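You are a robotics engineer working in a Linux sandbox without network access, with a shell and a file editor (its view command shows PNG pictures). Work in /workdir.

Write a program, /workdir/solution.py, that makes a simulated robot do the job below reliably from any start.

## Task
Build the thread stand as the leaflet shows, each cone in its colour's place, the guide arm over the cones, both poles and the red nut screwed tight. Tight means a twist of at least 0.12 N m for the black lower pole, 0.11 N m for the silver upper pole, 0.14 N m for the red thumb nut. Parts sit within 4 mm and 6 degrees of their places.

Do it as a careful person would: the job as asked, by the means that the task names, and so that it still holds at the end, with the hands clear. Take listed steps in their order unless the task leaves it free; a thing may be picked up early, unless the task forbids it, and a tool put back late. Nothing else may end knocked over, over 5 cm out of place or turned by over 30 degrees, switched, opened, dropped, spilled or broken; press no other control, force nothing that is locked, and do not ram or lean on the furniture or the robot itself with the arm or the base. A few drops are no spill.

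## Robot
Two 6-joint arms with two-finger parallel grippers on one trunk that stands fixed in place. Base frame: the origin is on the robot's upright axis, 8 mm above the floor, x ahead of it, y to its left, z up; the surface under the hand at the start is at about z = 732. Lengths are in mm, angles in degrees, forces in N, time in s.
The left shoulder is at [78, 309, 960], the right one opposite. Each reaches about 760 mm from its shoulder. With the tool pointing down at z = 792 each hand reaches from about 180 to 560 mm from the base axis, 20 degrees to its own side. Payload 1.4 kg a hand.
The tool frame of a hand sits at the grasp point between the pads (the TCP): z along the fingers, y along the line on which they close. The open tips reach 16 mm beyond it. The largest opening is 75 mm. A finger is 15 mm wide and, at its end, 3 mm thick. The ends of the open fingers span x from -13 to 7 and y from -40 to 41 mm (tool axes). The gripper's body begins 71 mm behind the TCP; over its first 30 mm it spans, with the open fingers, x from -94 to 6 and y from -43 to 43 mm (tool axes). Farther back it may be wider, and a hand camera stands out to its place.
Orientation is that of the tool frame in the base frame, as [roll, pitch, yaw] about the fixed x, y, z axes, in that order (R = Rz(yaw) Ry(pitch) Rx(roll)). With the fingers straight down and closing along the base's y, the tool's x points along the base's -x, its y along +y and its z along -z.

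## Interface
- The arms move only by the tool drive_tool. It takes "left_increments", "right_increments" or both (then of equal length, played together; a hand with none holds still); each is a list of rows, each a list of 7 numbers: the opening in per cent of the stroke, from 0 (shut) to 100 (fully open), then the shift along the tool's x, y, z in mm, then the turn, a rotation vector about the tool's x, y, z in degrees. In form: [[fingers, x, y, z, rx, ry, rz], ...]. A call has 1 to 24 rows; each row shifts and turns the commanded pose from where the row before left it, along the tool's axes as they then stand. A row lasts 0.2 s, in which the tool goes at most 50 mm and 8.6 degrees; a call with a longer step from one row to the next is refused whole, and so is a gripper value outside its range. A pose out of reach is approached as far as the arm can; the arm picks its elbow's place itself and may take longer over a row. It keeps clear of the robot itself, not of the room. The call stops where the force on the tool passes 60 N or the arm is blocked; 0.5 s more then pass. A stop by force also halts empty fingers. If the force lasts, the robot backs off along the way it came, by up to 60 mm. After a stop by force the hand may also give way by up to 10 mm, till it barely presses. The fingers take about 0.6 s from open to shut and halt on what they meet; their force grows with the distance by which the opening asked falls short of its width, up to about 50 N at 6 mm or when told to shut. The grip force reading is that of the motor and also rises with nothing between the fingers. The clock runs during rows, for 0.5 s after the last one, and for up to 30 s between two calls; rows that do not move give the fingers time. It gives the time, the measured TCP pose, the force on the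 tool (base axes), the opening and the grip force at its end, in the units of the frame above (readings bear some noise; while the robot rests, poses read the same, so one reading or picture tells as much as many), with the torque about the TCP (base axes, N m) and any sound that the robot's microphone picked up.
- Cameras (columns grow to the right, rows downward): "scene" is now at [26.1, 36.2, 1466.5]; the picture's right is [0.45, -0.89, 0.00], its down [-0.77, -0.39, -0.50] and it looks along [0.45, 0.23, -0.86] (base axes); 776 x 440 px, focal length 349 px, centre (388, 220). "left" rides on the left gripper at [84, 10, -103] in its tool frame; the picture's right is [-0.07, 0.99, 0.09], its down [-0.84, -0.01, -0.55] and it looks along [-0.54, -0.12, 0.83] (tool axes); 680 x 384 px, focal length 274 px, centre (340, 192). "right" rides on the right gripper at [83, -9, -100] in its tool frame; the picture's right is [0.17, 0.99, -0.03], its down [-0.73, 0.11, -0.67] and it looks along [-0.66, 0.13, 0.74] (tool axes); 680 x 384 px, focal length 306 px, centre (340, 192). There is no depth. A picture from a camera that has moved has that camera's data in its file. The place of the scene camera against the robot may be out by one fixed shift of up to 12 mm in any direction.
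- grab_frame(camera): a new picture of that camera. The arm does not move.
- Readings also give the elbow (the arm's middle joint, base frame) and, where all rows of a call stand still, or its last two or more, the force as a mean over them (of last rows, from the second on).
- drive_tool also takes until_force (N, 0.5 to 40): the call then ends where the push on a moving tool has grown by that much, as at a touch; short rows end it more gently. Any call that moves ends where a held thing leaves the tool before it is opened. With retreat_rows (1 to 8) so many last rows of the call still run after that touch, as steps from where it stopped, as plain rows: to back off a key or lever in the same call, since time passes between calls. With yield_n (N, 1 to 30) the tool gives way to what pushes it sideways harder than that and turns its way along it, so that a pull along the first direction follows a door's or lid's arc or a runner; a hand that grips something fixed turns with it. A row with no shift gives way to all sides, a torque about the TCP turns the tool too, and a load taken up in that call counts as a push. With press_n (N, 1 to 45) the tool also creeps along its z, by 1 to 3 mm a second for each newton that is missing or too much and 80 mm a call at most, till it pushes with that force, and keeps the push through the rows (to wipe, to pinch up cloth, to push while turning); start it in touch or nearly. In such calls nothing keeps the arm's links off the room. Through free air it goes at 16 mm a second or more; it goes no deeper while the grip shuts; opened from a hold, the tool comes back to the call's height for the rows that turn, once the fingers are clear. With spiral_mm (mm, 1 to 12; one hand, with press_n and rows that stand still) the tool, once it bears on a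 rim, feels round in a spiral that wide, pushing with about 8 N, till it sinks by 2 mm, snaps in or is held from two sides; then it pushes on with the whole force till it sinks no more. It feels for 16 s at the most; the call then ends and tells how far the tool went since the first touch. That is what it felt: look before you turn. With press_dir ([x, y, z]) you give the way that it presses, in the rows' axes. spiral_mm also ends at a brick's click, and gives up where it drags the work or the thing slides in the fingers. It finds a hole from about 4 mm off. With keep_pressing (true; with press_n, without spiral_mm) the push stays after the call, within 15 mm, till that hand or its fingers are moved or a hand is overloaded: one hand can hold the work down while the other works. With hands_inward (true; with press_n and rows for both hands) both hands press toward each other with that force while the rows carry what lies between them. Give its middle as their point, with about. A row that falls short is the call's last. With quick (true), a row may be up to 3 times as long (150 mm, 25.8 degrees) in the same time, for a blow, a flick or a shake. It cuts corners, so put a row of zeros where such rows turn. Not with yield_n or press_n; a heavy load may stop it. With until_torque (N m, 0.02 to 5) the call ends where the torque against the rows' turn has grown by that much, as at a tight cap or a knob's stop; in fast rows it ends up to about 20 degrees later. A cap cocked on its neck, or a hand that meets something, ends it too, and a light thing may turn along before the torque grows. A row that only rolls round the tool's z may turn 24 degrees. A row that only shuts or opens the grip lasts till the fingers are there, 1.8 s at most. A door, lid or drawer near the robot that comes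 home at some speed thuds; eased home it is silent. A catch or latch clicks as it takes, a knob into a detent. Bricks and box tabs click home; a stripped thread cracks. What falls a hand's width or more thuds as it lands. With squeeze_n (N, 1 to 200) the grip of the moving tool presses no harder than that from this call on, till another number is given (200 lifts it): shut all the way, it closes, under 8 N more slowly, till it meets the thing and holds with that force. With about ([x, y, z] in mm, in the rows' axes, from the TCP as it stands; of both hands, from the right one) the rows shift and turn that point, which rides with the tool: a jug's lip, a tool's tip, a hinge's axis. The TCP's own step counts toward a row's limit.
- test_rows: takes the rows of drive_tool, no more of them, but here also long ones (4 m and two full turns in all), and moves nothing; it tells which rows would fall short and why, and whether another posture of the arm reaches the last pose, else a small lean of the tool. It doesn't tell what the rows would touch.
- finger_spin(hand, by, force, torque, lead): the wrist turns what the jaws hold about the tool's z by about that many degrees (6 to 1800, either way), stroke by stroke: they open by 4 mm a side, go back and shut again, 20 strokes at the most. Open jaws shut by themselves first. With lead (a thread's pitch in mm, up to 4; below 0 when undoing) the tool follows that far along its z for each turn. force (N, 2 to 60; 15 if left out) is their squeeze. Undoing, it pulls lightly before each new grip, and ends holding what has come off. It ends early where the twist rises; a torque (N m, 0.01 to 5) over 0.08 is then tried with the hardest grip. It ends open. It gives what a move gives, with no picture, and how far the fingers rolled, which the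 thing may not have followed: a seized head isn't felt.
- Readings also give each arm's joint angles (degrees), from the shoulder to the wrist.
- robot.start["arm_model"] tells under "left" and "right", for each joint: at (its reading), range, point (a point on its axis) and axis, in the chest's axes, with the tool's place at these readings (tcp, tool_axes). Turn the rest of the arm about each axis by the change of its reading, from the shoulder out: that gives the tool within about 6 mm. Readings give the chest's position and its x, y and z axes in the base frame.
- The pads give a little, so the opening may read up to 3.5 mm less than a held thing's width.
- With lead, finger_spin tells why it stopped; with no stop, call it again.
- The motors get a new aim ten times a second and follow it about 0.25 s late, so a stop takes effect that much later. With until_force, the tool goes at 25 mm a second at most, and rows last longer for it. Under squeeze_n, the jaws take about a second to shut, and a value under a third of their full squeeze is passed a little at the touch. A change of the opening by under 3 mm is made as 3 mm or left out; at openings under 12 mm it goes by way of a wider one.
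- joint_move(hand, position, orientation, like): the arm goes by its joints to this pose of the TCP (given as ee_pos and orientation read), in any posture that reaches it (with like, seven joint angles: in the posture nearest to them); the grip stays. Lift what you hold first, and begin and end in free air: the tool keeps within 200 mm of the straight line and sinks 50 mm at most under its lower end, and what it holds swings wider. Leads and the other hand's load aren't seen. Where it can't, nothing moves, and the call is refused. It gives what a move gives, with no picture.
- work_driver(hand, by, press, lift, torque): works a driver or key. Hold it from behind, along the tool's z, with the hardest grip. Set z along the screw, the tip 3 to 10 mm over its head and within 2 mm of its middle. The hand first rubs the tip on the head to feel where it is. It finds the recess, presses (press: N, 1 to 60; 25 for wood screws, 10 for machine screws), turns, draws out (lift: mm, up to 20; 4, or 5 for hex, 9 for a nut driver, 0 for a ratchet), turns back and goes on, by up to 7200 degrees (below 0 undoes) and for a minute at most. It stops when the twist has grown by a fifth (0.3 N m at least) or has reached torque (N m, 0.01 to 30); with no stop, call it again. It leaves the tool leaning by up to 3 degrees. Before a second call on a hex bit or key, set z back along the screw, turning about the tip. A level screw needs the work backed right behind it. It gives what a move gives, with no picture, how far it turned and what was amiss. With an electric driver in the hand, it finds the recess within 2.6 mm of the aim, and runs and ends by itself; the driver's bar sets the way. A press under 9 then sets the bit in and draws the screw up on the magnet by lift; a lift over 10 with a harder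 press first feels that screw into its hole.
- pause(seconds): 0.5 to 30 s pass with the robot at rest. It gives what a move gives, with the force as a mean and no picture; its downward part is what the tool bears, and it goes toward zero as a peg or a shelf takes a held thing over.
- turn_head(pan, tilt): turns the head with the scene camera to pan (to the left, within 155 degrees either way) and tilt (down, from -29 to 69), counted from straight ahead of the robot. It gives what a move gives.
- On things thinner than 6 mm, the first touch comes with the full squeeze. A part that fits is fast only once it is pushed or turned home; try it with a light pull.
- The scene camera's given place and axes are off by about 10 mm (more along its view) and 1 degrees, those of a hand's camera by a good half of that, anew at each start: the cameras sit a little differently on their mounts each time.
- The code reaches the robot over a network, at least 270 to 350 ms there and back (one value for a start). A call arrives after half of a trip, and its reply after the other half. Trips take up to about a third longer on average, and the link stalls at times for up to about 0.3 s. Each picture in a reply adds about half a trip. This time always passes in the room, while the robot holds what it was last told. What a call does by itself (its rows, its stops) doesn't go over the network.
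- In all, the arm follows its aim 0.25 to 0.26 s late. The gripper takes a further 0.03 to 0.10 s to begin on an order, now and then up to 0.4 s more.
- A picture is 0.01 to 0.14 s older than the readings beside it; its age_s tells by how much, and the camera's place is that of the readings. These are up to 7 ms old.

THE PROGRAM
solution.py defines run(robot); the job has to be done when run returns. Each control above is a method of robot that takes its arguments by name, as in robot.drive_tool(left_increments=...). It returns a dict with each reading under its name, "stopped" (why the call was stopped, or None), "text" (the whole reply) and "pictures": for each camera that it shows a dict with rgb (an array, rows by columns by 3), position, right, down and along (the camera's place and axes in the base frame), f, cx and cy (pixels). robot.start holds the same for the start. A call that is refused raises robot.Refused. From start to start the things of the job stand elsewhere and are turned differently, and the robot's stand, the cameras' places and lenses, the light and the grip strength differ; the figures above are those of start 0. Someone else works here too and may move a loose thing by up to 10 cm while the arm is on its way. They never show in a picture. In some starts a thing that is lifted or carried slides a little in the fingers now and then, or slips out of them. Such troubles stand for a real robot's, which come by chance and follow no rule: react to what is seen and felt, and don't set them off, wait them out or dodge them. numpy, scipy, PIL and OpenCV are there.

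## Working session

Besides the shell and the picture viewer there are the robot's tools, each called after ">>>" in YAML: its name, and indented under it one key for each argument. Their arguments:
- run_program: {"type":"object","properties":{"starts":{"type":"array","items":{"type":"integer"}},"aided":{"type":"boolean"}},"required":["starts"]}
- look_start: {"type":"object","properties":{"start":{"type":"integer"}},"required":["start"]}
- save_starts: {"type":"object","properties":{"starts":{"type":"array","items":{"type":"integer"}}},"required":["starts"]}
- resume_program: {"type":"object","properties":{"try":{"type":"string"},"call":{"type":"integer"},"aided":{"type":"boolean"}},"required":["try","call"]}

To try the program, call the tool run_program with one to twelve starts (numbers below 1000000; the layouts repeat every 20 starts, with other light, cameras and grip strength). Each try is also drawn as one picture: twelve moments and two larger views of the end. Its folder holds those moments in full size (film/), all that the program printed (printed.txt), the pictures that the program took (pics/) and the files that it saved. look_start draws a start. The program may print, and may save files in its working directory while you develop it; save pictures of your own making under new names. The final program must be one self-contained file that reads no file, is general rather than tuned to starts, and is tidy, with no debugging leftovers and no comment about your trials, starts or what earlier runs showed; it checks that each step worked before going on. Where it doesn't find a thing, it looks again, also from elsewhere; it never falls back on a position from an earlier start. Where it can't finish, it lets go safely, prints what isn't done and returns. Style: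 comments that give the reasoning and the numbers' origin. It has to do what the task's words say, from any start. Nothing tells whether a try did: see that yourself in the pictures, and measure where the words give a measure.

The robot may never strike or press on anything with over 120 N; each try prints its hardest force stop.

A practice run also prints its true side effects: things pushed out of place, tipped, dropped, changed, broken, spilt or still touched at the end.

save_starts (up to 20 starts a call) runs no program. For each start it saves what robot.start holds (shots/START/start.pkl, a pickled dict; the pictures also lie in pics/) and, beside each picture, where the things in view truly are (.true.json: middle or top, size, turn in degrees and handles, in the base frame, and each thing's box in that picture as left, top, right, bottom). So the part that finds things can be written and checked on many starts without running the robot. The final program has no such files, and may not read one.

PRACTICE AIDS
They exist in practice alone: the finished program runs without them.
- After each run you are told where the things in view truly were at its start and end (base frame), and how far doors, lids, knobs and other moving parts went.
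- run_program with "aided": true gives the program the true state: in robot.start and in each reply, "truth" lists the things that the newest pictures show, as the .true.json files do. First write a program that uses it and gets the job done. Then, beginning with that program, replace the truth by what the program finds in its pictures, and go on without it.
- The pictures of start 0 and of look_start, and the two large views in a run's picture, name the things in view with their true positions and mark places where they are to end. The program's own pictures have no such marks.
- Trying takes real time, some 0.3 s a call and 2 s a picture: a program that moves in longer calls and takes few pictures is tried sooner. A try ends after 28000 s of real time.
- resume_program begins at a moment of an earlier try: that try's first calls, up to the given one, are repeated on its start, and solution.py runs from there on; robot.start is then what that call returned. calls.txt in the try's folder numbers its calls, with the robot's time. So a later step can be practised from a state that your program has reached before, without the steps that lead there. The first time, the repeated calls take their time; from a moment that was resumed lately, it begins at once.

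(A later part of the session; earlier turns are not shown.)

>>> run_program:
  starts: [501,502,503,504,505,506,508,510,511,512]

```text
start 501: the program ran to its end; ended at 2427 s after 1300 calls; force stops 0; side effects: none; picture: runs/038_start501/film.png
truly, at the start (base frame, mm): steel spindle middle [485.0, -87.0, 792.0], turned -9.0 degrees; black cone dish middle [287.0, 704.0, 741.0], turned -115.0 degrees; white cone centre middle [353.0, 371.0, 747.0], turned 149.0 degrees; teal thread cone middle [276.0, 382.0, 784.0], turned -53.0 degrees; steel spindle middle [505.0, -130.0, 792.0], turned 1.0 degrees; black cone dish middle [494.0, 706.0, 741.0], turned 12.0 degrees; white cone centre middle [666.0, 202.0, 747.0], turned -164.0 degrees; cream thread cone middle [464.0, 428.0, 784.0], turned 108.0 degrees; steel spindle middle [524.0, -173.0, 792.0], turned 74.0 degrees; black cone dish middle [469.0, 583.0, 741.0], turned -77.0 degrees; white cone centre middle [268.0, 522.0, 747.0], turned 1.0 degrees; orange thread cone middle [324.0, 460.0, 784.0], turned 92.0 degrees; green guide arm middle [329.0, 194.0, 742.0], turned 90.0 degrees; pink thread eyelet middle [591.0, 38.0, 739.0], turned -14.0 degrees; pink thread eyelet middle [369.0, 13.0, 739.0], turned -57.0 degrees; pink thread eyelet middle [316.0, -72.0, 739.0], turned -15.0 degrees
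truly, at the end (base frame, mm): black cone dish middle [516.0, 91.0, 760.0], turned 160.0 degrees; teal thread cone middle [530.0, 255.0, 807.0], turned 2.0 degrees; black cone dish middle [531.0, 256.0, 760.0], turned -33.0 degrees; cream thread cone middle [523.0, 175.0, 807.0], turned 74.0 degrees; black cone dish middle [524.0, 174.0, 760.0], turned -91.0 degrees; orange thread cone middle [517.0, 92.0, 807.0], turned 17.0 degrees; green guide arm middle [559.0, 170.0, 987.0], turned -95.0 degrees; pink thread eyelet middle [523.0, 173.0, 984.0], turned -89.0 degrees; pink thread eyelet middle [530.0, 255.0, 984.0], turned -53.0 degrees; pink thread eyelet middle [517.0, 90.0, 984.0], turned 10.0 degrees; black lower pole middle [595.0, 167.0, 825.0], turned 32.0 degrees; silver upper pole middle [595.0, 167.0, 942.0], turned 30.0 degrees; red thumb nut middle [595.0, 167.0, 1004.0], turned 42.0 degrees
The thread stand is built. Tightened to: lower pole 0.64 N m, nut 0.44 N m, upper pole 0.57 N m.

start 502: the program ran to its end; ended at 2445 s after 1337 calls; force stops 0; side effects: none; picture: runs/038_start502/film.png
truly, at the start (base frame, mm): steel spindle middle [458.0, -99.0, 795.0], turned 79.0 degrees; black cone dish middle [296.0, 652.0, 744.0], turned -101.0 degrees; white cone centre middle [328.0, 338.0, 750.0], turned 179.0 degrees; teal thread cone middle [536.0, 478.0, 788.0], turned -7.0 degrees; steel spindle middle [487.0, -137.0, 795.0], turned -138.0 degrees; black cone dish middle [372.0, 577.0, 744.0], turned -140.0 degrees; white cone centre middle [287.0, 458.0, 750.0], turned -166.0 degrees; cream thread cone middle [445.0, 474.0, 788.0], turned -55.0 degrees; steel spindle middle [515.0, -175.0, 795.0], turned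 152.0 degrees; black cone dish middle [570.0, 625.0, 744.0], turned -147.0 degrees; white cone centre middle [437.0, 362.0, 750.0], turned 143.0 degrees; orange thread cone middle [358.0, 433.0, 788.0], turned 54.0 degrees; green guide arm middle [330.0, 166.0, 745.0], turned 66.0 degrees; pink thread eyelet middle [483.0, 9.0, 743.0], turned 62.0 degrees; pink thread eyelet middle [297.0, -67.0, 743.0], turned -42.0 degrees; pink thread eyelet middle [321.0, 245.0, 743.0], turned -85.0 degrees
truly, at the end (base frame, mm): black cone dish middle [465.0, 99.0, 763.0], turned -173.0 degrees; teal thread cone middle [469.0, 263.0, 811.0], turned -28.0 degrees; black cone dish middle [467.0, 183.0, 763.0], turned -172.0 degrees; cream thread cone middle [466.0, 184.0, 811.0], turned -87.0 degrees; black cone dish middle [469.0, 265.0, 763.0], turned -168.0 degrees; orange thread cone middle [465.0, 99.0, 811.0], turned 144.0 degrees; green guide arm middle [503.0, 182.0, 992.0], turned -92.0 degrees; pink thread eyelet middle [466.0, 183.0, 989.0], turned 1.0 degrees; pink thread eyelet middle [463.0, 100.0, 989.0], turned -2.0 degrees; pink thread eyelet middle [470.0, 267.0, 989.0], turned -85.0 degrees; black lower pole middle [539.0, 181.0, 829.0], turned -167.0 degrees; silver upper pole middle [539.0, 181.0, 947.0], turned -86.0 degrees; red thumb nut middle [539.0, 181.0, 1009.0], turned 36.0 degrees
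Trying again: the left arm was stopped: stopped in row 5 (left hand): the held thing left the tool; the commanded pose is now the measured one
The thread stand is built. Tightened to: lower pole 0.31 N m, nut 0.34 N m, upper pole 0.40 N m.

start 503: the program ran to its end; ended at 2381 s after 1364 calls; force stops 0; side effects: none; picture: runs/038_start503/film.png
truly, at the start (base frame, mm): steel spindle middle [514.0, -127.0, 807.0], turned -1.0 degrees; black cone dish middle [262.0, 609.0, 756.0], turned 55.0 degrees; white cone centre middle [393.0, 525.0, 762.0], turned -81.0 degrees; teal thread cone middle [321.0, 345.0, 799.0], turned 104.0 degrees; steel spindle middle [493.0, -170.0, 807.0], turned 146.0 degrees; black cone dish middle [377.0, 673.0, 756.0], turned -75.0 degrees; white cone centre middle [457.0, 595.0, 762.0], turned -127.0 degrees; cream thread cone middle [317.0, 442.0, 799.0], turned -126.0 degrees; steel spindle middle [471.0, -212.0, 807.0], turned -95.0 degrees; black cone dish middle [547.0, 384.0, 756.0], turned -16.0 degrees; white cone centre middle [428.0, 411.0, 762.0], turned 104.0 degrees; orange thread cone middle [595.0, 536.0, 799.0], turned 153.0 degrees; green guide arm middle [338.0, 164.0, 757.0], turned 99.0 degrees; pink thread eyelet middle [451.0, 40.0, 754.0], turned 27.0 degrees; pink thread eyelet middle [488.0, -14.0, 754.0], turned -170.0 degrees; pink thread eyelet middle [396.0, 7.0, 754.0], turned 136.0 degrees
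truly, at the end (base frame, mm): black cone dish middle [626.0, 110.0, 775.0], turned -4.0 degrees; teal thread cone middle [496.0, 214.0, 822.0], turned 95.0 degrees; black cone dish middle [561.0, 161.0, 775.0], turned -105.0 degrees; cream thread cone middle [561.0, 161.0, 822.0], turned 165.0 degrees; black cone dish middle [496.0, 214.0, 775.0], turned -55.0 degrees; orange thread cone middle [627.0, 111.0, 822.0], turned 114.0 degrees; green guide arm middle [584.0, 190.0, 1004.0], turned -39.0 degrees; pink thread eyelet middle [626.0, 110.0, 1001.0], turned 44.0 degrees; pink thread eyelet middle [496.0, 214.0, 1001.0], turned -170.0 degrees; pink thread eyelet middle [562.0, 162.0, 1001.0], turned 165.0 degrees; black lower pole middle [607.0, 219.0, 841.0], turned -76.0 degrees; silver upper pole middle [607.0, 219.0, 959.0], turned 81.0 degrees; red thumb nut middle [607.0, 218.0, 1021.0], turned -118.0 degrees; green rivet tray middle [327.0, 862.0, 752.0], turned -77.0 degrees; red ankle cap middle [375.0, 852.0, 756.0], turned -77.0 degrees
The thread stand is built. Tightened to: lower pole 0.31 N m, nut 0.34 N m, upper pole 0.21 N m.

start 504: the program ran to its end; ended at 2431 s after 1409 calls; force stops 0; side effects: none; picture: runs/038_start504/film.png
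truly, at the start (base frame, mm): steel spindle middle [399.0, -240.0, 807.0], turned -29.0 degrees; black cone dish middle [308.0, 540.0, 756.0], turned -38.0 degrees; white cone centre middle [299.0, 299.0, 762.0], turned 81.0 degrees; teal thread cone middle [388.0, 320.0, 799.0], turned 150.0 degrees; steel spindle middle [397.0, -287.0, 807.0], turned -129.0 degrees; black cone dish middle [454.0, 442.0, 756.0], turned -139.0 degrees; white cone centre middle [390.0, 222.0, 762.0], turned -140.0 degrees; orange thread cone middle [290.0, 366.0, 799.0], turned -27.0 degrees; steel spindle middle [396.0, -334.0, 807.0], turned 7.0 degrees; black cone dish middle [606.0, 488.0, 756.0], turned -72.0 degrees; white cone centre middle [568.0, 202.0, 762.0], turned 106.0 degrees; cream thread cone middle [577.0, 273.0, 799.0], turned -62.0 degrees; green guide arm middle [258.0, 56.0, 757.0], turned -95.0 degrees; pink thread eyelet middle [257.0, -145.0, 755.0], turned 89.0 degrees; pink thread eyelet middle [305.0, -54.0, 755.0], turned 59.0 degrees; pink thread eyelet middle [533.0, -137.0, 755.0], turned -175.0 degrees
truly, at the end (base frame, mm): black cone dish middle [476.0, 29.0, 775.0], turned -64.0 degrees; teal thread cone middle [457.0, 108.0, 822.0], turned 122.0 degrees; black cone dish middle [495.0, -51.0, 775.0], turned -155.0 degrees; orange thread cone middle [476.0, 30.0, 822.0], turned -114.0 degrees; black cone dish middle [457.0, 108.0, 775.0], turned -118.0 degrees; cream thread cone middle [495.0, -50.0, 822.0], turned -110.0 degrees; green guide arm middle [510.0, 37.0, 1001.0], turned -76.0 degrees; pink thread eyelet middle [476.0, 28.0, 998.0], turned 121.0 degrees; pink thread eyelet middle [495.0, -51.0, 998.0], turned 32.0 degrees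; pink thread eyelet middle [456.0, 108.0, 998.0], turned -154.0 degrees; black lower pole middle [546.0, 45.0, 840.0], turned 124.0 degrees; silver upper pole middle [545.0, 45.0, 956.0], turned 142.0 degrees; red thumb nut middle [545.0, 45.0, 1018.0], turned 148.0 degrees; green rivet tray middle [361.0, 724.0, 753.0], turned -98.0 degrees; red ankle cap middle [400.0, 697.0, 757.0], turned -98.0 degrees; parts rack middle [399.0, -310.0, 770.0], turned -92.0 degrees
Trying again: the dish is no longer where it was
The thread stand is built. Tightened to: lower pole 0.21 N m, nut 0.29 N m, upper pole 0.23 N m.

start 505: the program ran to its end; ended at 2310 s after 1264 calls; force stops 0; side effects: none; picture: runs/038_start505/film.png
truly, at the start (base frame, mm): steel spindle middle [416.0, -225.0, 792.0], turned 64.0 degrees; black cone dish middle [374.0, 553.0, 740.0], turned 104.0 degrees; white cone centre middle [356.0, 151.0, 746.0], turned 78.0 degrees; cream thread cone middle [323.0, 381.0, 785.0], turned -160.0 degrees; steel spindle middle [411.0, -273.0, 792.0], turned 61.0 degrees; black cone dish middle [488.0, 509.0, 740.0], turned 167.0 degrees; white cone centre middle [635.0, 126.0, 746.0], turned -72.0 degrees; orange thread cone middle [527.0, 282.0, 785.0], turned 123.0 degrees; steel spindle middle [405.0, -320.0, 792.0], turned 51.0 degrees; black cone dish middle [641.0, 478.0, 740.0], turned -98.0 degrees; white cone centre middle [556.0, 348.0, 746.0], turned -150.0 degrees; teal thread cone middle [464.0, 348.0, 785.0], turned 148.0 degrees; green guide arm middle [357.0, -47.0, 741.0], turned -94.0 degrees; pink thread eyelet middle [264.0, -130.0, 739.0], turned 150.0 degrees; pink thread eyelet middle [620.0,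 -199.0, 739.0], turned -26.0 degrees; pink thread eyelet middle [569.0, -232.0, 739.0], turned -65.0 degrees
truly, at the end (base frame, mm): black cone dish middle [484.0, -78.0, 760.0], turned 21.0 degrees; cream thread cone middle [527.0, 85.0, 808.0], turned 115.0 degrees; black cone dish middle [526.0, 86.0, 760.0], turned 132.0 degrees; orange thread cone middle [505.0, 4.0, 808.0], turned 98.0 degrees; black cone dish middle [505.0, 4.0, 760.0], turned -141.0 degrees; teal thread cone middle [484.0, -78.0, 808.0], turned 103.0 degrees; green guide arm middle [541.0, -5.0, 991.0], turned -104.0 degrees; pink thread eyelet middle [505.0, 4.0, 989.0], turned -164.0 degrees; pink thread eyelet middle [525.0, 85.0, 989.0], turned -40.0 degrees; pink thread eyelet middle [484.0, -78.0, 989.0], turned -49.0 degrees; black lower pole middle [576.0, -14.0, 827.0], turned 110.0 degrees; silver upper pole middle [576.0, -14.0, 946.0], turned -7.0 degrees; red thumb nut middle [576.0, -14.0, 1009.0], turned -127.0 degrees; brass rivet cap middle [431.0, 746.0, 741.0], turned -96.0 degrees; parts rack middle [410.0, -297.0, 755.0], turned -97.0 degrees; green rivet tray middle [475.0, 763.0, 736.0], turned -96.0 degrees
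The thread stand is built. Tightened to: lower pole 0.48 N m, nut 0.41 N m, upper pole 0.42 N m.

start 506: the program ran to its end; ended at 2247 s after 1218 calls; force stops 0; side effects: none; picture: runs/038_start506/film.png
truly, at the start (base frame, mm): steel spindle middle [502.0, -99.0, 794.0], turned 23.0 degrees; black cone dish middle [323.0, 625.0, 744.0], turned -96.0 degrees; white cone centre middle [396.0, 362.0, 749.0], turned 21.0 degrees; teal thread cone middle [612.0, 385.0, 786.0], turned 166.0 degrees; steel spindle middle [486.0, -142.0, 794.0], turned -95.0 degrees; black cone dish middle [467.0, 543.0, 744.0], turned 95.0 degrees; white cone centre middle [634.0, 583.0, 749.0], turned 148.0 degrees; orange thread cone middle [509.0, 392.0, 786.0], turned -104.0 degrees; steel spindle middle [469.0, -186.0, 794.0], turned 145.0 degrees; black cone dish middle [608.0, 516.0, 744.0], turned 97.0 degrees; white cone centre middle [365.0, 458.0, 749.0], turned -10.0 degrees; cream thread cone middle [283.0, 494.0, 786.0], turned -163.0 degrees; green guide arm middle [309.0, 184.0, 745.0], turned -92.0 degrees; pink thread eyelet middle [316.0, -287.0, 742.0], turned 20.0 degrees; pink thread eyelet middle [344.0, -11.0, 742.0], turned -86.0 degrees; pink thread eyelet middle [391.0, -296.0, 742.0], turned 28.0 degrees
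truly, at the end (base frame, mm): black cone dish middle [456.0, 60.0, 762.0], turned -154.0 degrees; teal thread cone middle [480.0, 221.0, 808.0], turned 149.0 degrees; black cone dish middle [467.0, 140.0, 762.0], turned 87.0 degrees; orange thread cone middle [468.0, 139.0, 808.0], turned -131.0 degrees; black cone dish middle [479.0, 222.0, 762.0], turned 69.0 degrees; cream thread cone middle [458.0, 60.0, 808.0], turned 104.0 degrees; green guide arm middle [502.0, 137.0, 985.0], turned -100.0 degrees; pink thread eyelet middle [453.0, 63.0, 983.0], turned 62.0 degrees; pink thread eyelet middle [467.0, 143.0, 983.0], turned -92.0 degrees; pink thread eyelet middle [482.0, 223.0, 983.0], turned 81.0 degrees; black lower pole middle [537.0, 131.0, 827.0], turned -32.0 degrees; silver upper pole middle [537.0, 131.0, 941.0], turned 11.0 degrees; red thumb nut middle [537.0, 131.0, 1002.0], turned 144.0 degrees
Trying again: the centre slipped out of the fingers
The thread stand is built. Tightened to: lower pole 0.29 N m, nut 0.45 N m, upper pole 0.40 N m.

start 508: the program ran to its end; ended at 2186 s after 1219 calls; force stops 0; side effects: none; picture: runs/038_start508/film.png
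truly, at the start (base frame, mm): steel spindle middle [491.0, -155.0, 801.0], turned -53.0 degrees; black cone dish middle [387.0, 592.0, 749.0], turned 113.0 degrees; white cone centre middle [451.0, 470.0, 755.0], turned -3.0 degrees; teal thread cone middle [568.0, 455.0, 793.0], turned 136.0 degrees; steel spindle middle [477.0, -201.0, 801.0], turned -176.0 degrees; black cone dish middle [508.0, 601.0, 749.0], turned -82.0 degrees; white cone centre middle [652.0, 270.0, 755.0], turned -61.0 degrees; cream thread cone middle [342.0, 306.0, 793.0], turned 162.0 degrees; steel spindle middle [463.0, -246.0, 801.0], turned 22.0 degrees; black cone dish middle [636.0, 595.0, 749.0], turned -60.0 degrees; white cone centre middle [637.0, 59.0, 755.0], turned 62.0 degrees; orange thread cone middle [662.0, 384.0, 793.0], turned 20.0 degrees; green guide arm middle [362.0, 162.0, 750.0], turned -95.0 degrees; pink thread eyelet middle [327.0, -244.0, 748.0], turned 72.0 degrees; pink thread eyelet middle [364.0, 119.0, 748.0], turned 176.0 degrees; pink thread eyelet middle [637.0, -78.0, 748.0], turned 64.0 degrees
truly, at the end (base frame, mm): black cone dish middle [493.0, 190.0, 768.0], turned 62.0 degrees; teal thread cone middle [496.0, 189.0, 816.0], turned 105.0 degrees; black cone dish middle [490.0, 21.0, 768.0], turned -153.0 degrees; cream thread cone middle [493.0, 106.0, 816.0], turned 141.0 degrees; black cone dish middle [491.0, 105.0, 768.0], turned -101.0 degrees; orange thread cone middle [489.0, 23.0, 816.0], turned -20.0 degrees; green guide arm middle [528.0, 104.0, 998.0], turned -90.0 degrees; pink thread eyelet middle [490.0, 20.0, 995.0], turned 110.0 degrees; pink thread eyelet middle [492.0, 104.0, 995.0], turned -175.0 degrees; pink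 thread eyelet middle [492.0, 188.0, 995.0], turned 121.0 degrees; black lower pole middle [564.0, 104.0, 835.0], turned -108.0 degrees; silver upper pole middle [564.0, 104.0, 953.0], turned 178.0 degrees; red thumb nut middle [564.0, 104.0, 1016.0], turned -26.0 degrees
The thread stand is built. Tightened to: lower pole 0.58 N m, nut 0.45 N m, upper pole 0.53 N m.

start 510: the program ran to its end; ended at 2483 s after 1335 calls; force stops 0; side effects: none; picture: runs/038_start510/film.png
truly, at the start (base frame, mm): steel spindle middle [488.0, -85.0, 805.0], turned -149.0 degrees; black cone dish middle [327.0, 501.0, 755.0], turned 88.0 degrees; white cone centre middle [264.0, 381.0, 760.0], turned 169.0 degrees; orange thread cone middle [412.0, 523.0, 798.0], turned 138.0 degrees; steel spindle middle [482.0, -131.0, 805.0], turned 153.0 degrees; black cone dish middle [415.0, 605.0, 755.0], turned 108.0 degrees; white cone centre middle [284.0, 305.0, 760.0], turned -62.0 degrees; teal thread cone middle [518.0, 484.0, 798.0], turned -149.0 degrees; steel spindle middle [475.0, -177.0, 805.0], turned -20.0 degrees; black cone dish middle [512.0, 407.0, 755.0], turned -68.0 degrees; white cone centre middle [374.0, 313.0, 760.0], turned 74.0 degrees; cream thread cone middle [341.0, 375.0, 798.0], turned -52.0 degrees; green guide arm middle [337.0, 121.0, 756.0], turned 89.0 degrees; pink thread eyelet middle [527.0, -17.0, 753.0], turned -84.0 degrees; pink thread eyelet middle [360.0, -140.0, 753.0], turned 2.0 degrees; pink thread eyelet middle [618.0, -217.0, 753.0], turned -119.0 degrees
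truly, at the end (base frame, mm): black cone dish middle [539.0, 104.0, 773.0], turned 84.0 degrees; orange thread cone middle [467.0, 250.0, 820.0], turned 104.0 degrees; black cone dish middle [503.0, 177.0, 773.0], turned 128.0 degrees; teal thread cone middle [504.0, 176.0, 820.0], turned 177.0 degrees; black cone dish middle [466.0, 250.0, 773.0], turned -54.0 degrees; cream thread cone middle [539.0, 103.0, 820.0], turned -97.0 degrees; green guide arm middle [535.0, 192.0, 998.0], turned -62.0 degrees; pink thread eyelet middle [504.0, 175.0, 996.0], turned -80.0 degrees; pink thread eyelet middle [541.0, 102.0, 996.0], turned 5.0 degrees; pink thread eyelet middle [465.0, 247.0, 996.0], turned -77.0 degrees; black lower pole middle [566.0, 209.0, 838.0], turned 0.0 degrees; silver upper pole middle [566.0, 209.0, 954.0], turned -42.0 degrees; red thumb nut middle [566.0, 209.0, 1015.0], turned 38.0 degrees; brass rivet cap middle [324.0, 806.0, 756.0], turned -86.0 degrees; brass rivet cap middle [367.0, 809.0, 756.0], turned -86.0 degrees; brass rivet cap middle [320.0, 851.0, 756.0], turned -86.0 degrees
Trying again: the teal cone is no longer where it was
The thread stand is built. Tightened to: lower pole 0.40 N m, nut 0.33 N m, upper pole 0.45 N m.

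start 511: the program ran to its end; ended at 2551 s after 1298 calls; force stops 0; side effects: none; picture: runs/038_start511/film.png
truly, at the start (base frame, mm): steel spindle middle [326.0, -199.0, 804.0], turned 152.0 degrees; black cone dish middle [227.0, 566.0, 753.0], turned 25.0 degrees; white cone centre middle [279.0, 111.0, 759.0], turned 117.0 degrees; teal thread cone middle [274.0, 391.0, 796.0], turned 11.0 degrees; steel spindle middle [330.0, -246.0, 804.0], turned -99.0 degrees; black cone dish middle [335.0, 510.0, 753.0], turned -88.0 degrees; white cone centre middle [260.0, 232.0, 759.0], turned 179.0 degrees; cream thread cone middle [289.0, 315.0, 796.0], turned -4.0 degrees; steel spindle middle [335.0, -293.0, 804.0], turned -82.0 degrees; black cone dish middle [521.0, 360.0, 753.0], turned -81.0 degrees; white cone centre middle [534.0, 530.0, 759.0], turned -80.0 degrees; orange thread cone middle [359.0, 347.0, 796.0], turned 69.0 degrees; green guide arm middle [290.0, -33.0, 754.0], turned -80.0 degrees; pink thread eyelet middle [439.0, -240.0, 751.0], turned -117.0 degrees; pink thread eyelet middle [236.0, 9.0, 756.0], turned -161.0 degrees; pink thread eyelet middle [567.0, -61.0, 751.0], turned 44.0 degrees
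truly, at the end (base frame, mm): black cone dish middle [464.0, 12.0, 772.0], turned -15.0 degrees; teal thread cone middle [466.0, 177.0, 819.0], turned -79.0 degrees; black cone dish middle [466.0, 95.0, 772.0], turned -119.0 degrees; cream thread cone middle [467.0, 94.0, 819.0], turned -85.0 degrees; black cone dish middle [466.0, 178.0, 772.0], turned -132.0 degrees; orange thread cone middle [464.0, 10.0, 819.0], turned 26.0 degrees; green guide arm middle [501.0, 95.0, 999.0], turned -91.0 degrees; pink thread eyelet middle [466.0, 96.0, 996.0], turned -50.0 degrees; pink thread eyelet middle [467.0, 179.0, 996.0], turned 165.0 degrees; pink thread eyelet middle [464.0, 13.0, 996.0], turned 54.0 degrees; black lower pole middle [538.0, 95.0, 837.0], turned 164.0 degrees; silver upper pole middle [537.0, 95.0, 954.0], turned 113.0 degrees; red thumb nut middle [537.0, 95.0, 1016.0], turned -74.0 degrees; brass rivet cap middle [251.0, 771.0, 753.0], turned -74.0 degrees; green rivet tray middle [290.0, 803.0, 749.0], turned -74.0 degrees; red ankle cap middle [340.0, 796.0, 753.0], turned -74.0 degrees
Trying again: the eyelet is no longer where it was
Trying again: the hand met something beside the eyelet
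Trying again: the hand met something beside the eyelet
The thread stand is built. Tightened to: lower pole 0.59 N m, nut 0.37 N m, upper pole 0.48 N m.

start 512: the program ran to its end; ended at 2337 s after 1238 calls; force stops 0; side effects: none; picture: runs/038_start512/film.png
truly, at the start (base frame, mm): steel spindle middle [459.0, -92.0, 807.0], turned -145.0 degrees; black cone dish middle [391.0, 454.0, 755.0], turned 149.0 degrees; white cone centre middle [456.0, 615.0, 760.0], turned -30.0 degrees; teal thread cone middle [540.0, 317.0, 800.0], turned 13.0 degrees; steel spindle middle [454.0, -141.0, 807.0], turned -30.0 degrees; black cone dish middle [655.0, 648.0, 755.0], turned -13.0 degrees; white cone centre middle [387.0, 661.0, 760.0], turned -112.0 degrees; cream thread cone middle [365.0, 280.0, 800.0], turned -88.0 degrees; steel spindle middle [450.0, -190.0, 807.0], turned 160.0 degrees; black cone dish middle [634.0, 461.0, 755.0], turned -88.0 degrees; white cone centre middle [636.0, 352.0, 760.0], turned 169.0 degrees; orange thread cone middle [513.0, 498.0, 800.0], turned 30.0 degrees; green guide arm middle [362.0, 143.0, 756.0], turned -81.0 degrees; pink thread eyelet middle [599.0, 49.0, 753.0], turned 89.0 degrees; pink thread eyelet middle [462.0, -295.0, 753.0], turned -40.0 degrees; pink thread eyelet middle [306.0, -233.0, 753.0], turned -104.0 degrees
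truly, at the end (base frame, mm): black cone dish middle [476.0, 46.0, 774.0], turned 123.0 degrees; teal thread cone middle [494.0, 216.0, 823.0], turned 6.0 degrees; black cone dish middle [495.0, 217.0, 774.0], turned -31.0 degrees; cream thread cone middle [486.0, 131.0, 823.0], turned -113.0 degrees; black cone dish middle [486.0, 131.0, 774.0], turned -134.0 degrees; orange thread cone middle [477.0, 46.0, 823.0], turned -12.0 degrees; green guide arm middle [523.0, 127.0, 1010.0], turned -97.0 degrees; pink thread eyelet middle [496.0, 217.0, 1007.0], turned 75.0 degrees; pink thread eyelet middle [485.0, 132.0, 1007.0], turned -26.0 degrees; pink thread eyelet middle [475.0, 46.0, 1007.0], turned -60.0 degrees; black lower pole middle [560.0, 123.0, 842.0], turned -104.0 degrees; silver upper pole middle [560.0, 123.0, 964.0], turned -110.0 degrees; red thumb nut middle [560.0, 123.0, 1028.0], turned -170.0 degrees; brass rivet cap middle [397.0, 814.0, 755.0], turned -107.0 degrees
The thread stand is built. Tightened to: lower pole 0.20 N m, upper pole 0.23 N m, nut 0.35 N m.
```

```bash
cd /workdir && ls && cmp solution.py old38/solution.py && wc -l solution.py && ls runs && python3 chk.py 038
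```

```text
__pycache__
ba.pkl
ba.py
ba2.py
build.sh
bz.py
chk.py
chk0.png
chk1.png
ckl.py
core.py
dl.py
dr.py
drop.py
dv.py
eng.py
err.py
err2.py
ex.py
f.sh
fall.py
ff.py
fs.py
full.py
fy.py
gy.py
hd.py
inhand.py
ins.sh
jumps.py
kfit.py
ld.py
lf.py
lg.py
lib0.py
m.png
mock.py
mont.py
nutlog.py
o1.txt
o2.txt
old16
old17
old19
old27
old28
old35
old38
p.py
p2.py
p3.py
pics
poses.pkl
rec.py
rod.py
rp.py
rr.py
runs
rx.py
shots
sm.py
snap
snapt.py
solution.py
src
src_bak1
src_bak10
src_bak2
src_bak3
src_bak4
src_bak5
src_bak6
src_bak7
src_bak8
src_bak9
st.py
start0
stirx.py
stiry.py
sub.py
sv.py
svall.py
t1.py
t2.py
t3.py
t4.py
t5.py
tb.py
tr.py
tt.py
v
x.sh
yaws.py
2965 solution.py
035_start507
035_start509
035_start513
035_start514
035_start515
035_start516
035_start517
035_start518
035_start519
035_start520
036_start471
036_start478
036_start487
036_start509
036_start514
036_start515
037_start462
037_start471
037_start478
037_start487
037_start514
037_start515
038_start501
038_start502
038_start503
038_start504
038_start505
038_start506
038_start508
038_start510
038_start511
038_start512
```

View /workdir/chk0.png

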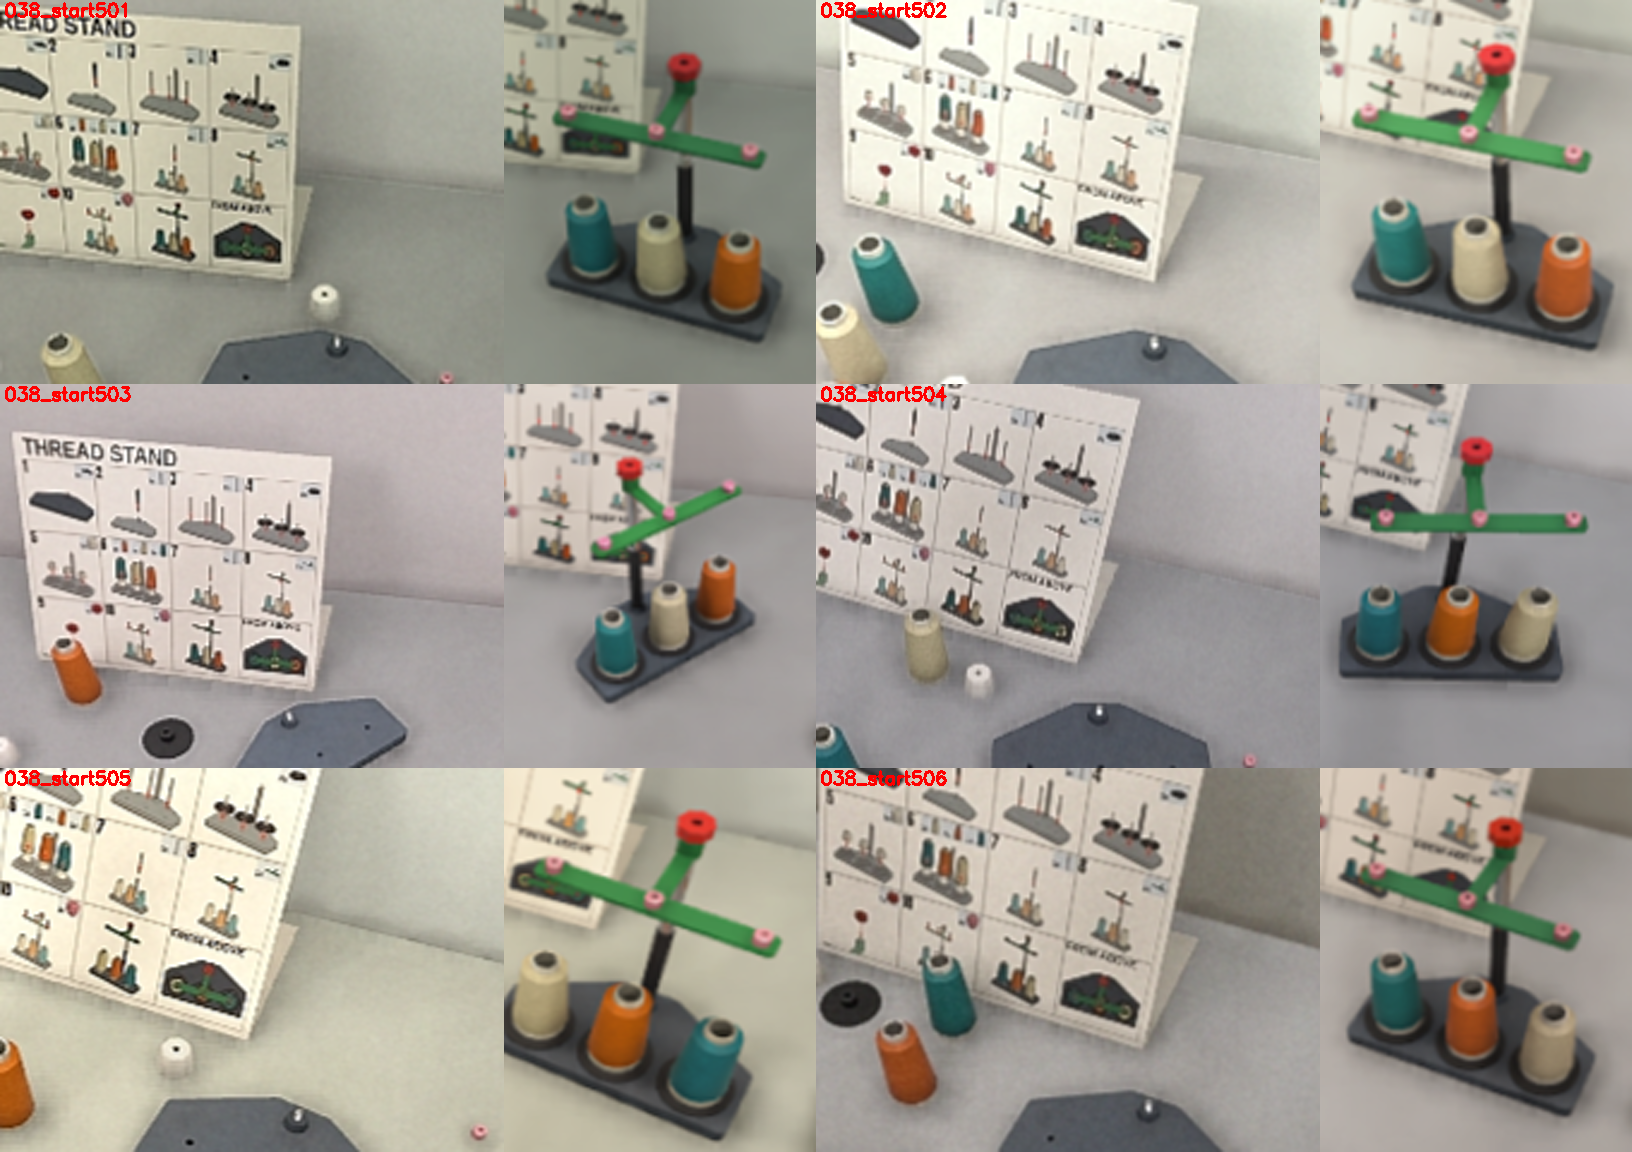

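View /workdir/chk1.png

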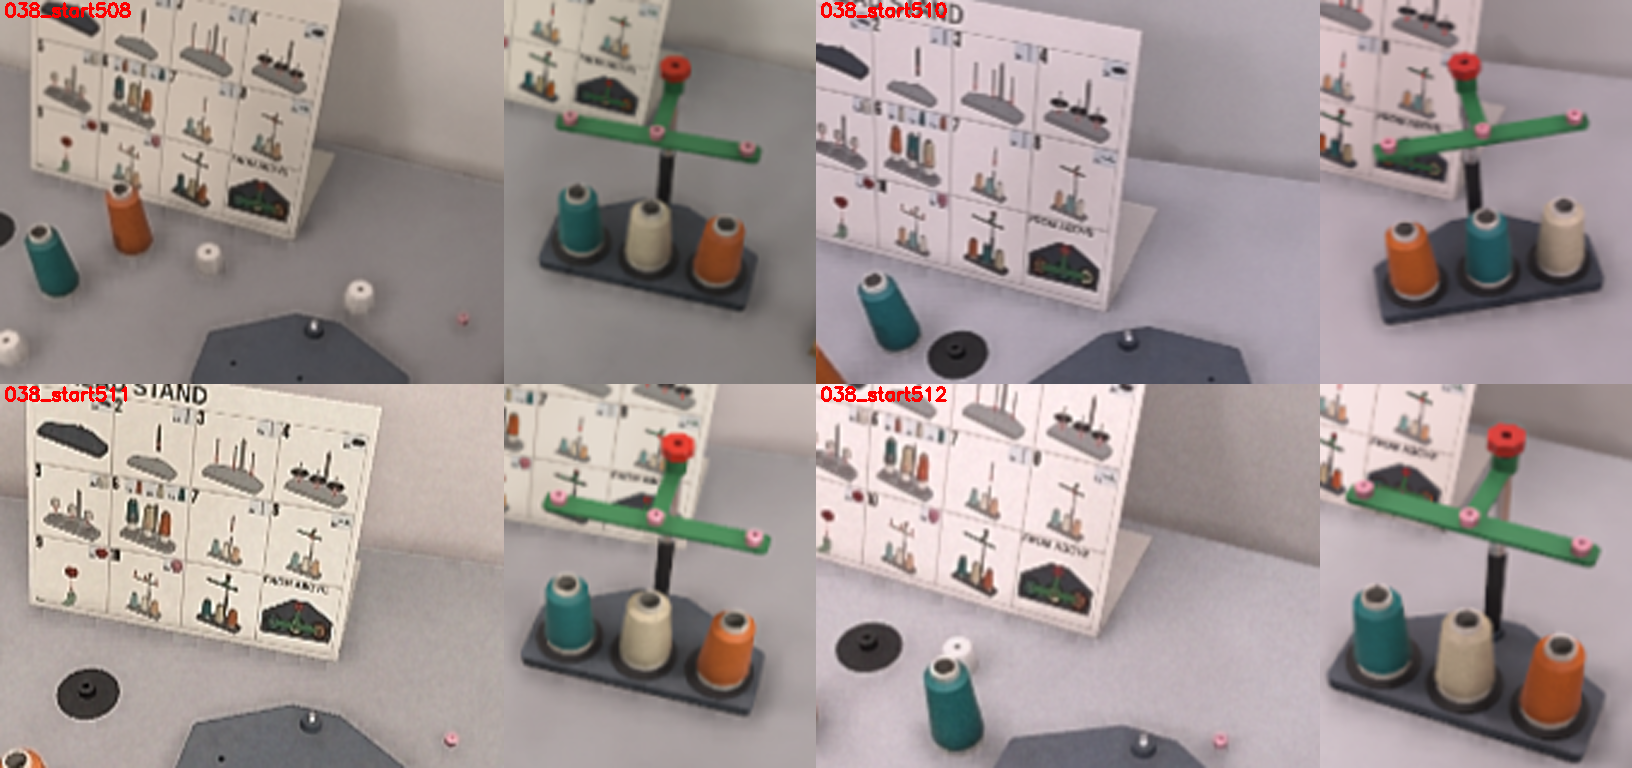

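```bash
cd /workdir && cat chk.py && cat build.sh
```

```text
# chk.py 028 : leaflet (early head picture) beside the finished stand (last head picture)
import sys,glob,json,cv2,numpy as np
tiles=[]
for d in sorted(glob.glob(f'runs/{sys.argv[1]}_*')):
    pics=sorted(glob.glob(d+'/pics/*_scene.png'),key=lambda f:int(f.split('/')[-1].split('_')[0]))
    last=cv2.imread(sorted(glob.glob(d+'/film/11_*'))[0]); cam=json.load(open(pics[-1][:-3]+'json'))
    same=[p for p in pics if np.allclose(json.load(open(p[:-3]+'json'))['along'],cam['along'],atol=0.02)]
    first=cv2.imread(same[0]); last=cv2.resize(last,first.shape[1::-1])
    b,g,r=[last[...,i].astype(int) for i in range(3)]
    m=((g>r+30)&(g>b+15)&(np.abs(last.astype(int)-first).sum(2)>60)).astype(np.uint8); m[:,:200]=0
    n,l,st,c=cv2.connectedComponentsWithStats(cv2.dilate(m,np.ones((5,5)))); u,v=c[1+st[1:,4].argmax()]
    t=[cv2.resize(cv2.getRectSubPix(im,(w,160),(float(u+du),float(v+dv))),None,fx=2.4,fy=2.4,interpolation=cv2.INTER_CUBIC) for im,w,du,dv in ((first,210,-25,-25),(last,130,0,25))]
    t=np.hstack(t); cv2.putText(t,d[5:],(4,16),0,0.6,(0,0,255),2); tiles.append(t)
for k in range(0,len(tiles),6):
    T=tiles[k:k+6]; T+= [0*T[0]]*(len(T)%2)
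    cv2.imwrite(f'chk{k//6}.png',np.vstack([np.hstack(T[i:i+2]) for i in range(0,len(T),2)]))
#!/bin/bash
# build.sh: the self-contained solution, without the practice log lines
cd /workdir; cat src/[a-y]_*.py > core.py; grep -vE '^\s*(debug|trace)\(' core.py > solution.py; python3 -c "import solution"; python3 -m pyflakes solution.py 2>/dev/null; awk 'length>120' solution.py; wc -l solution.py
```

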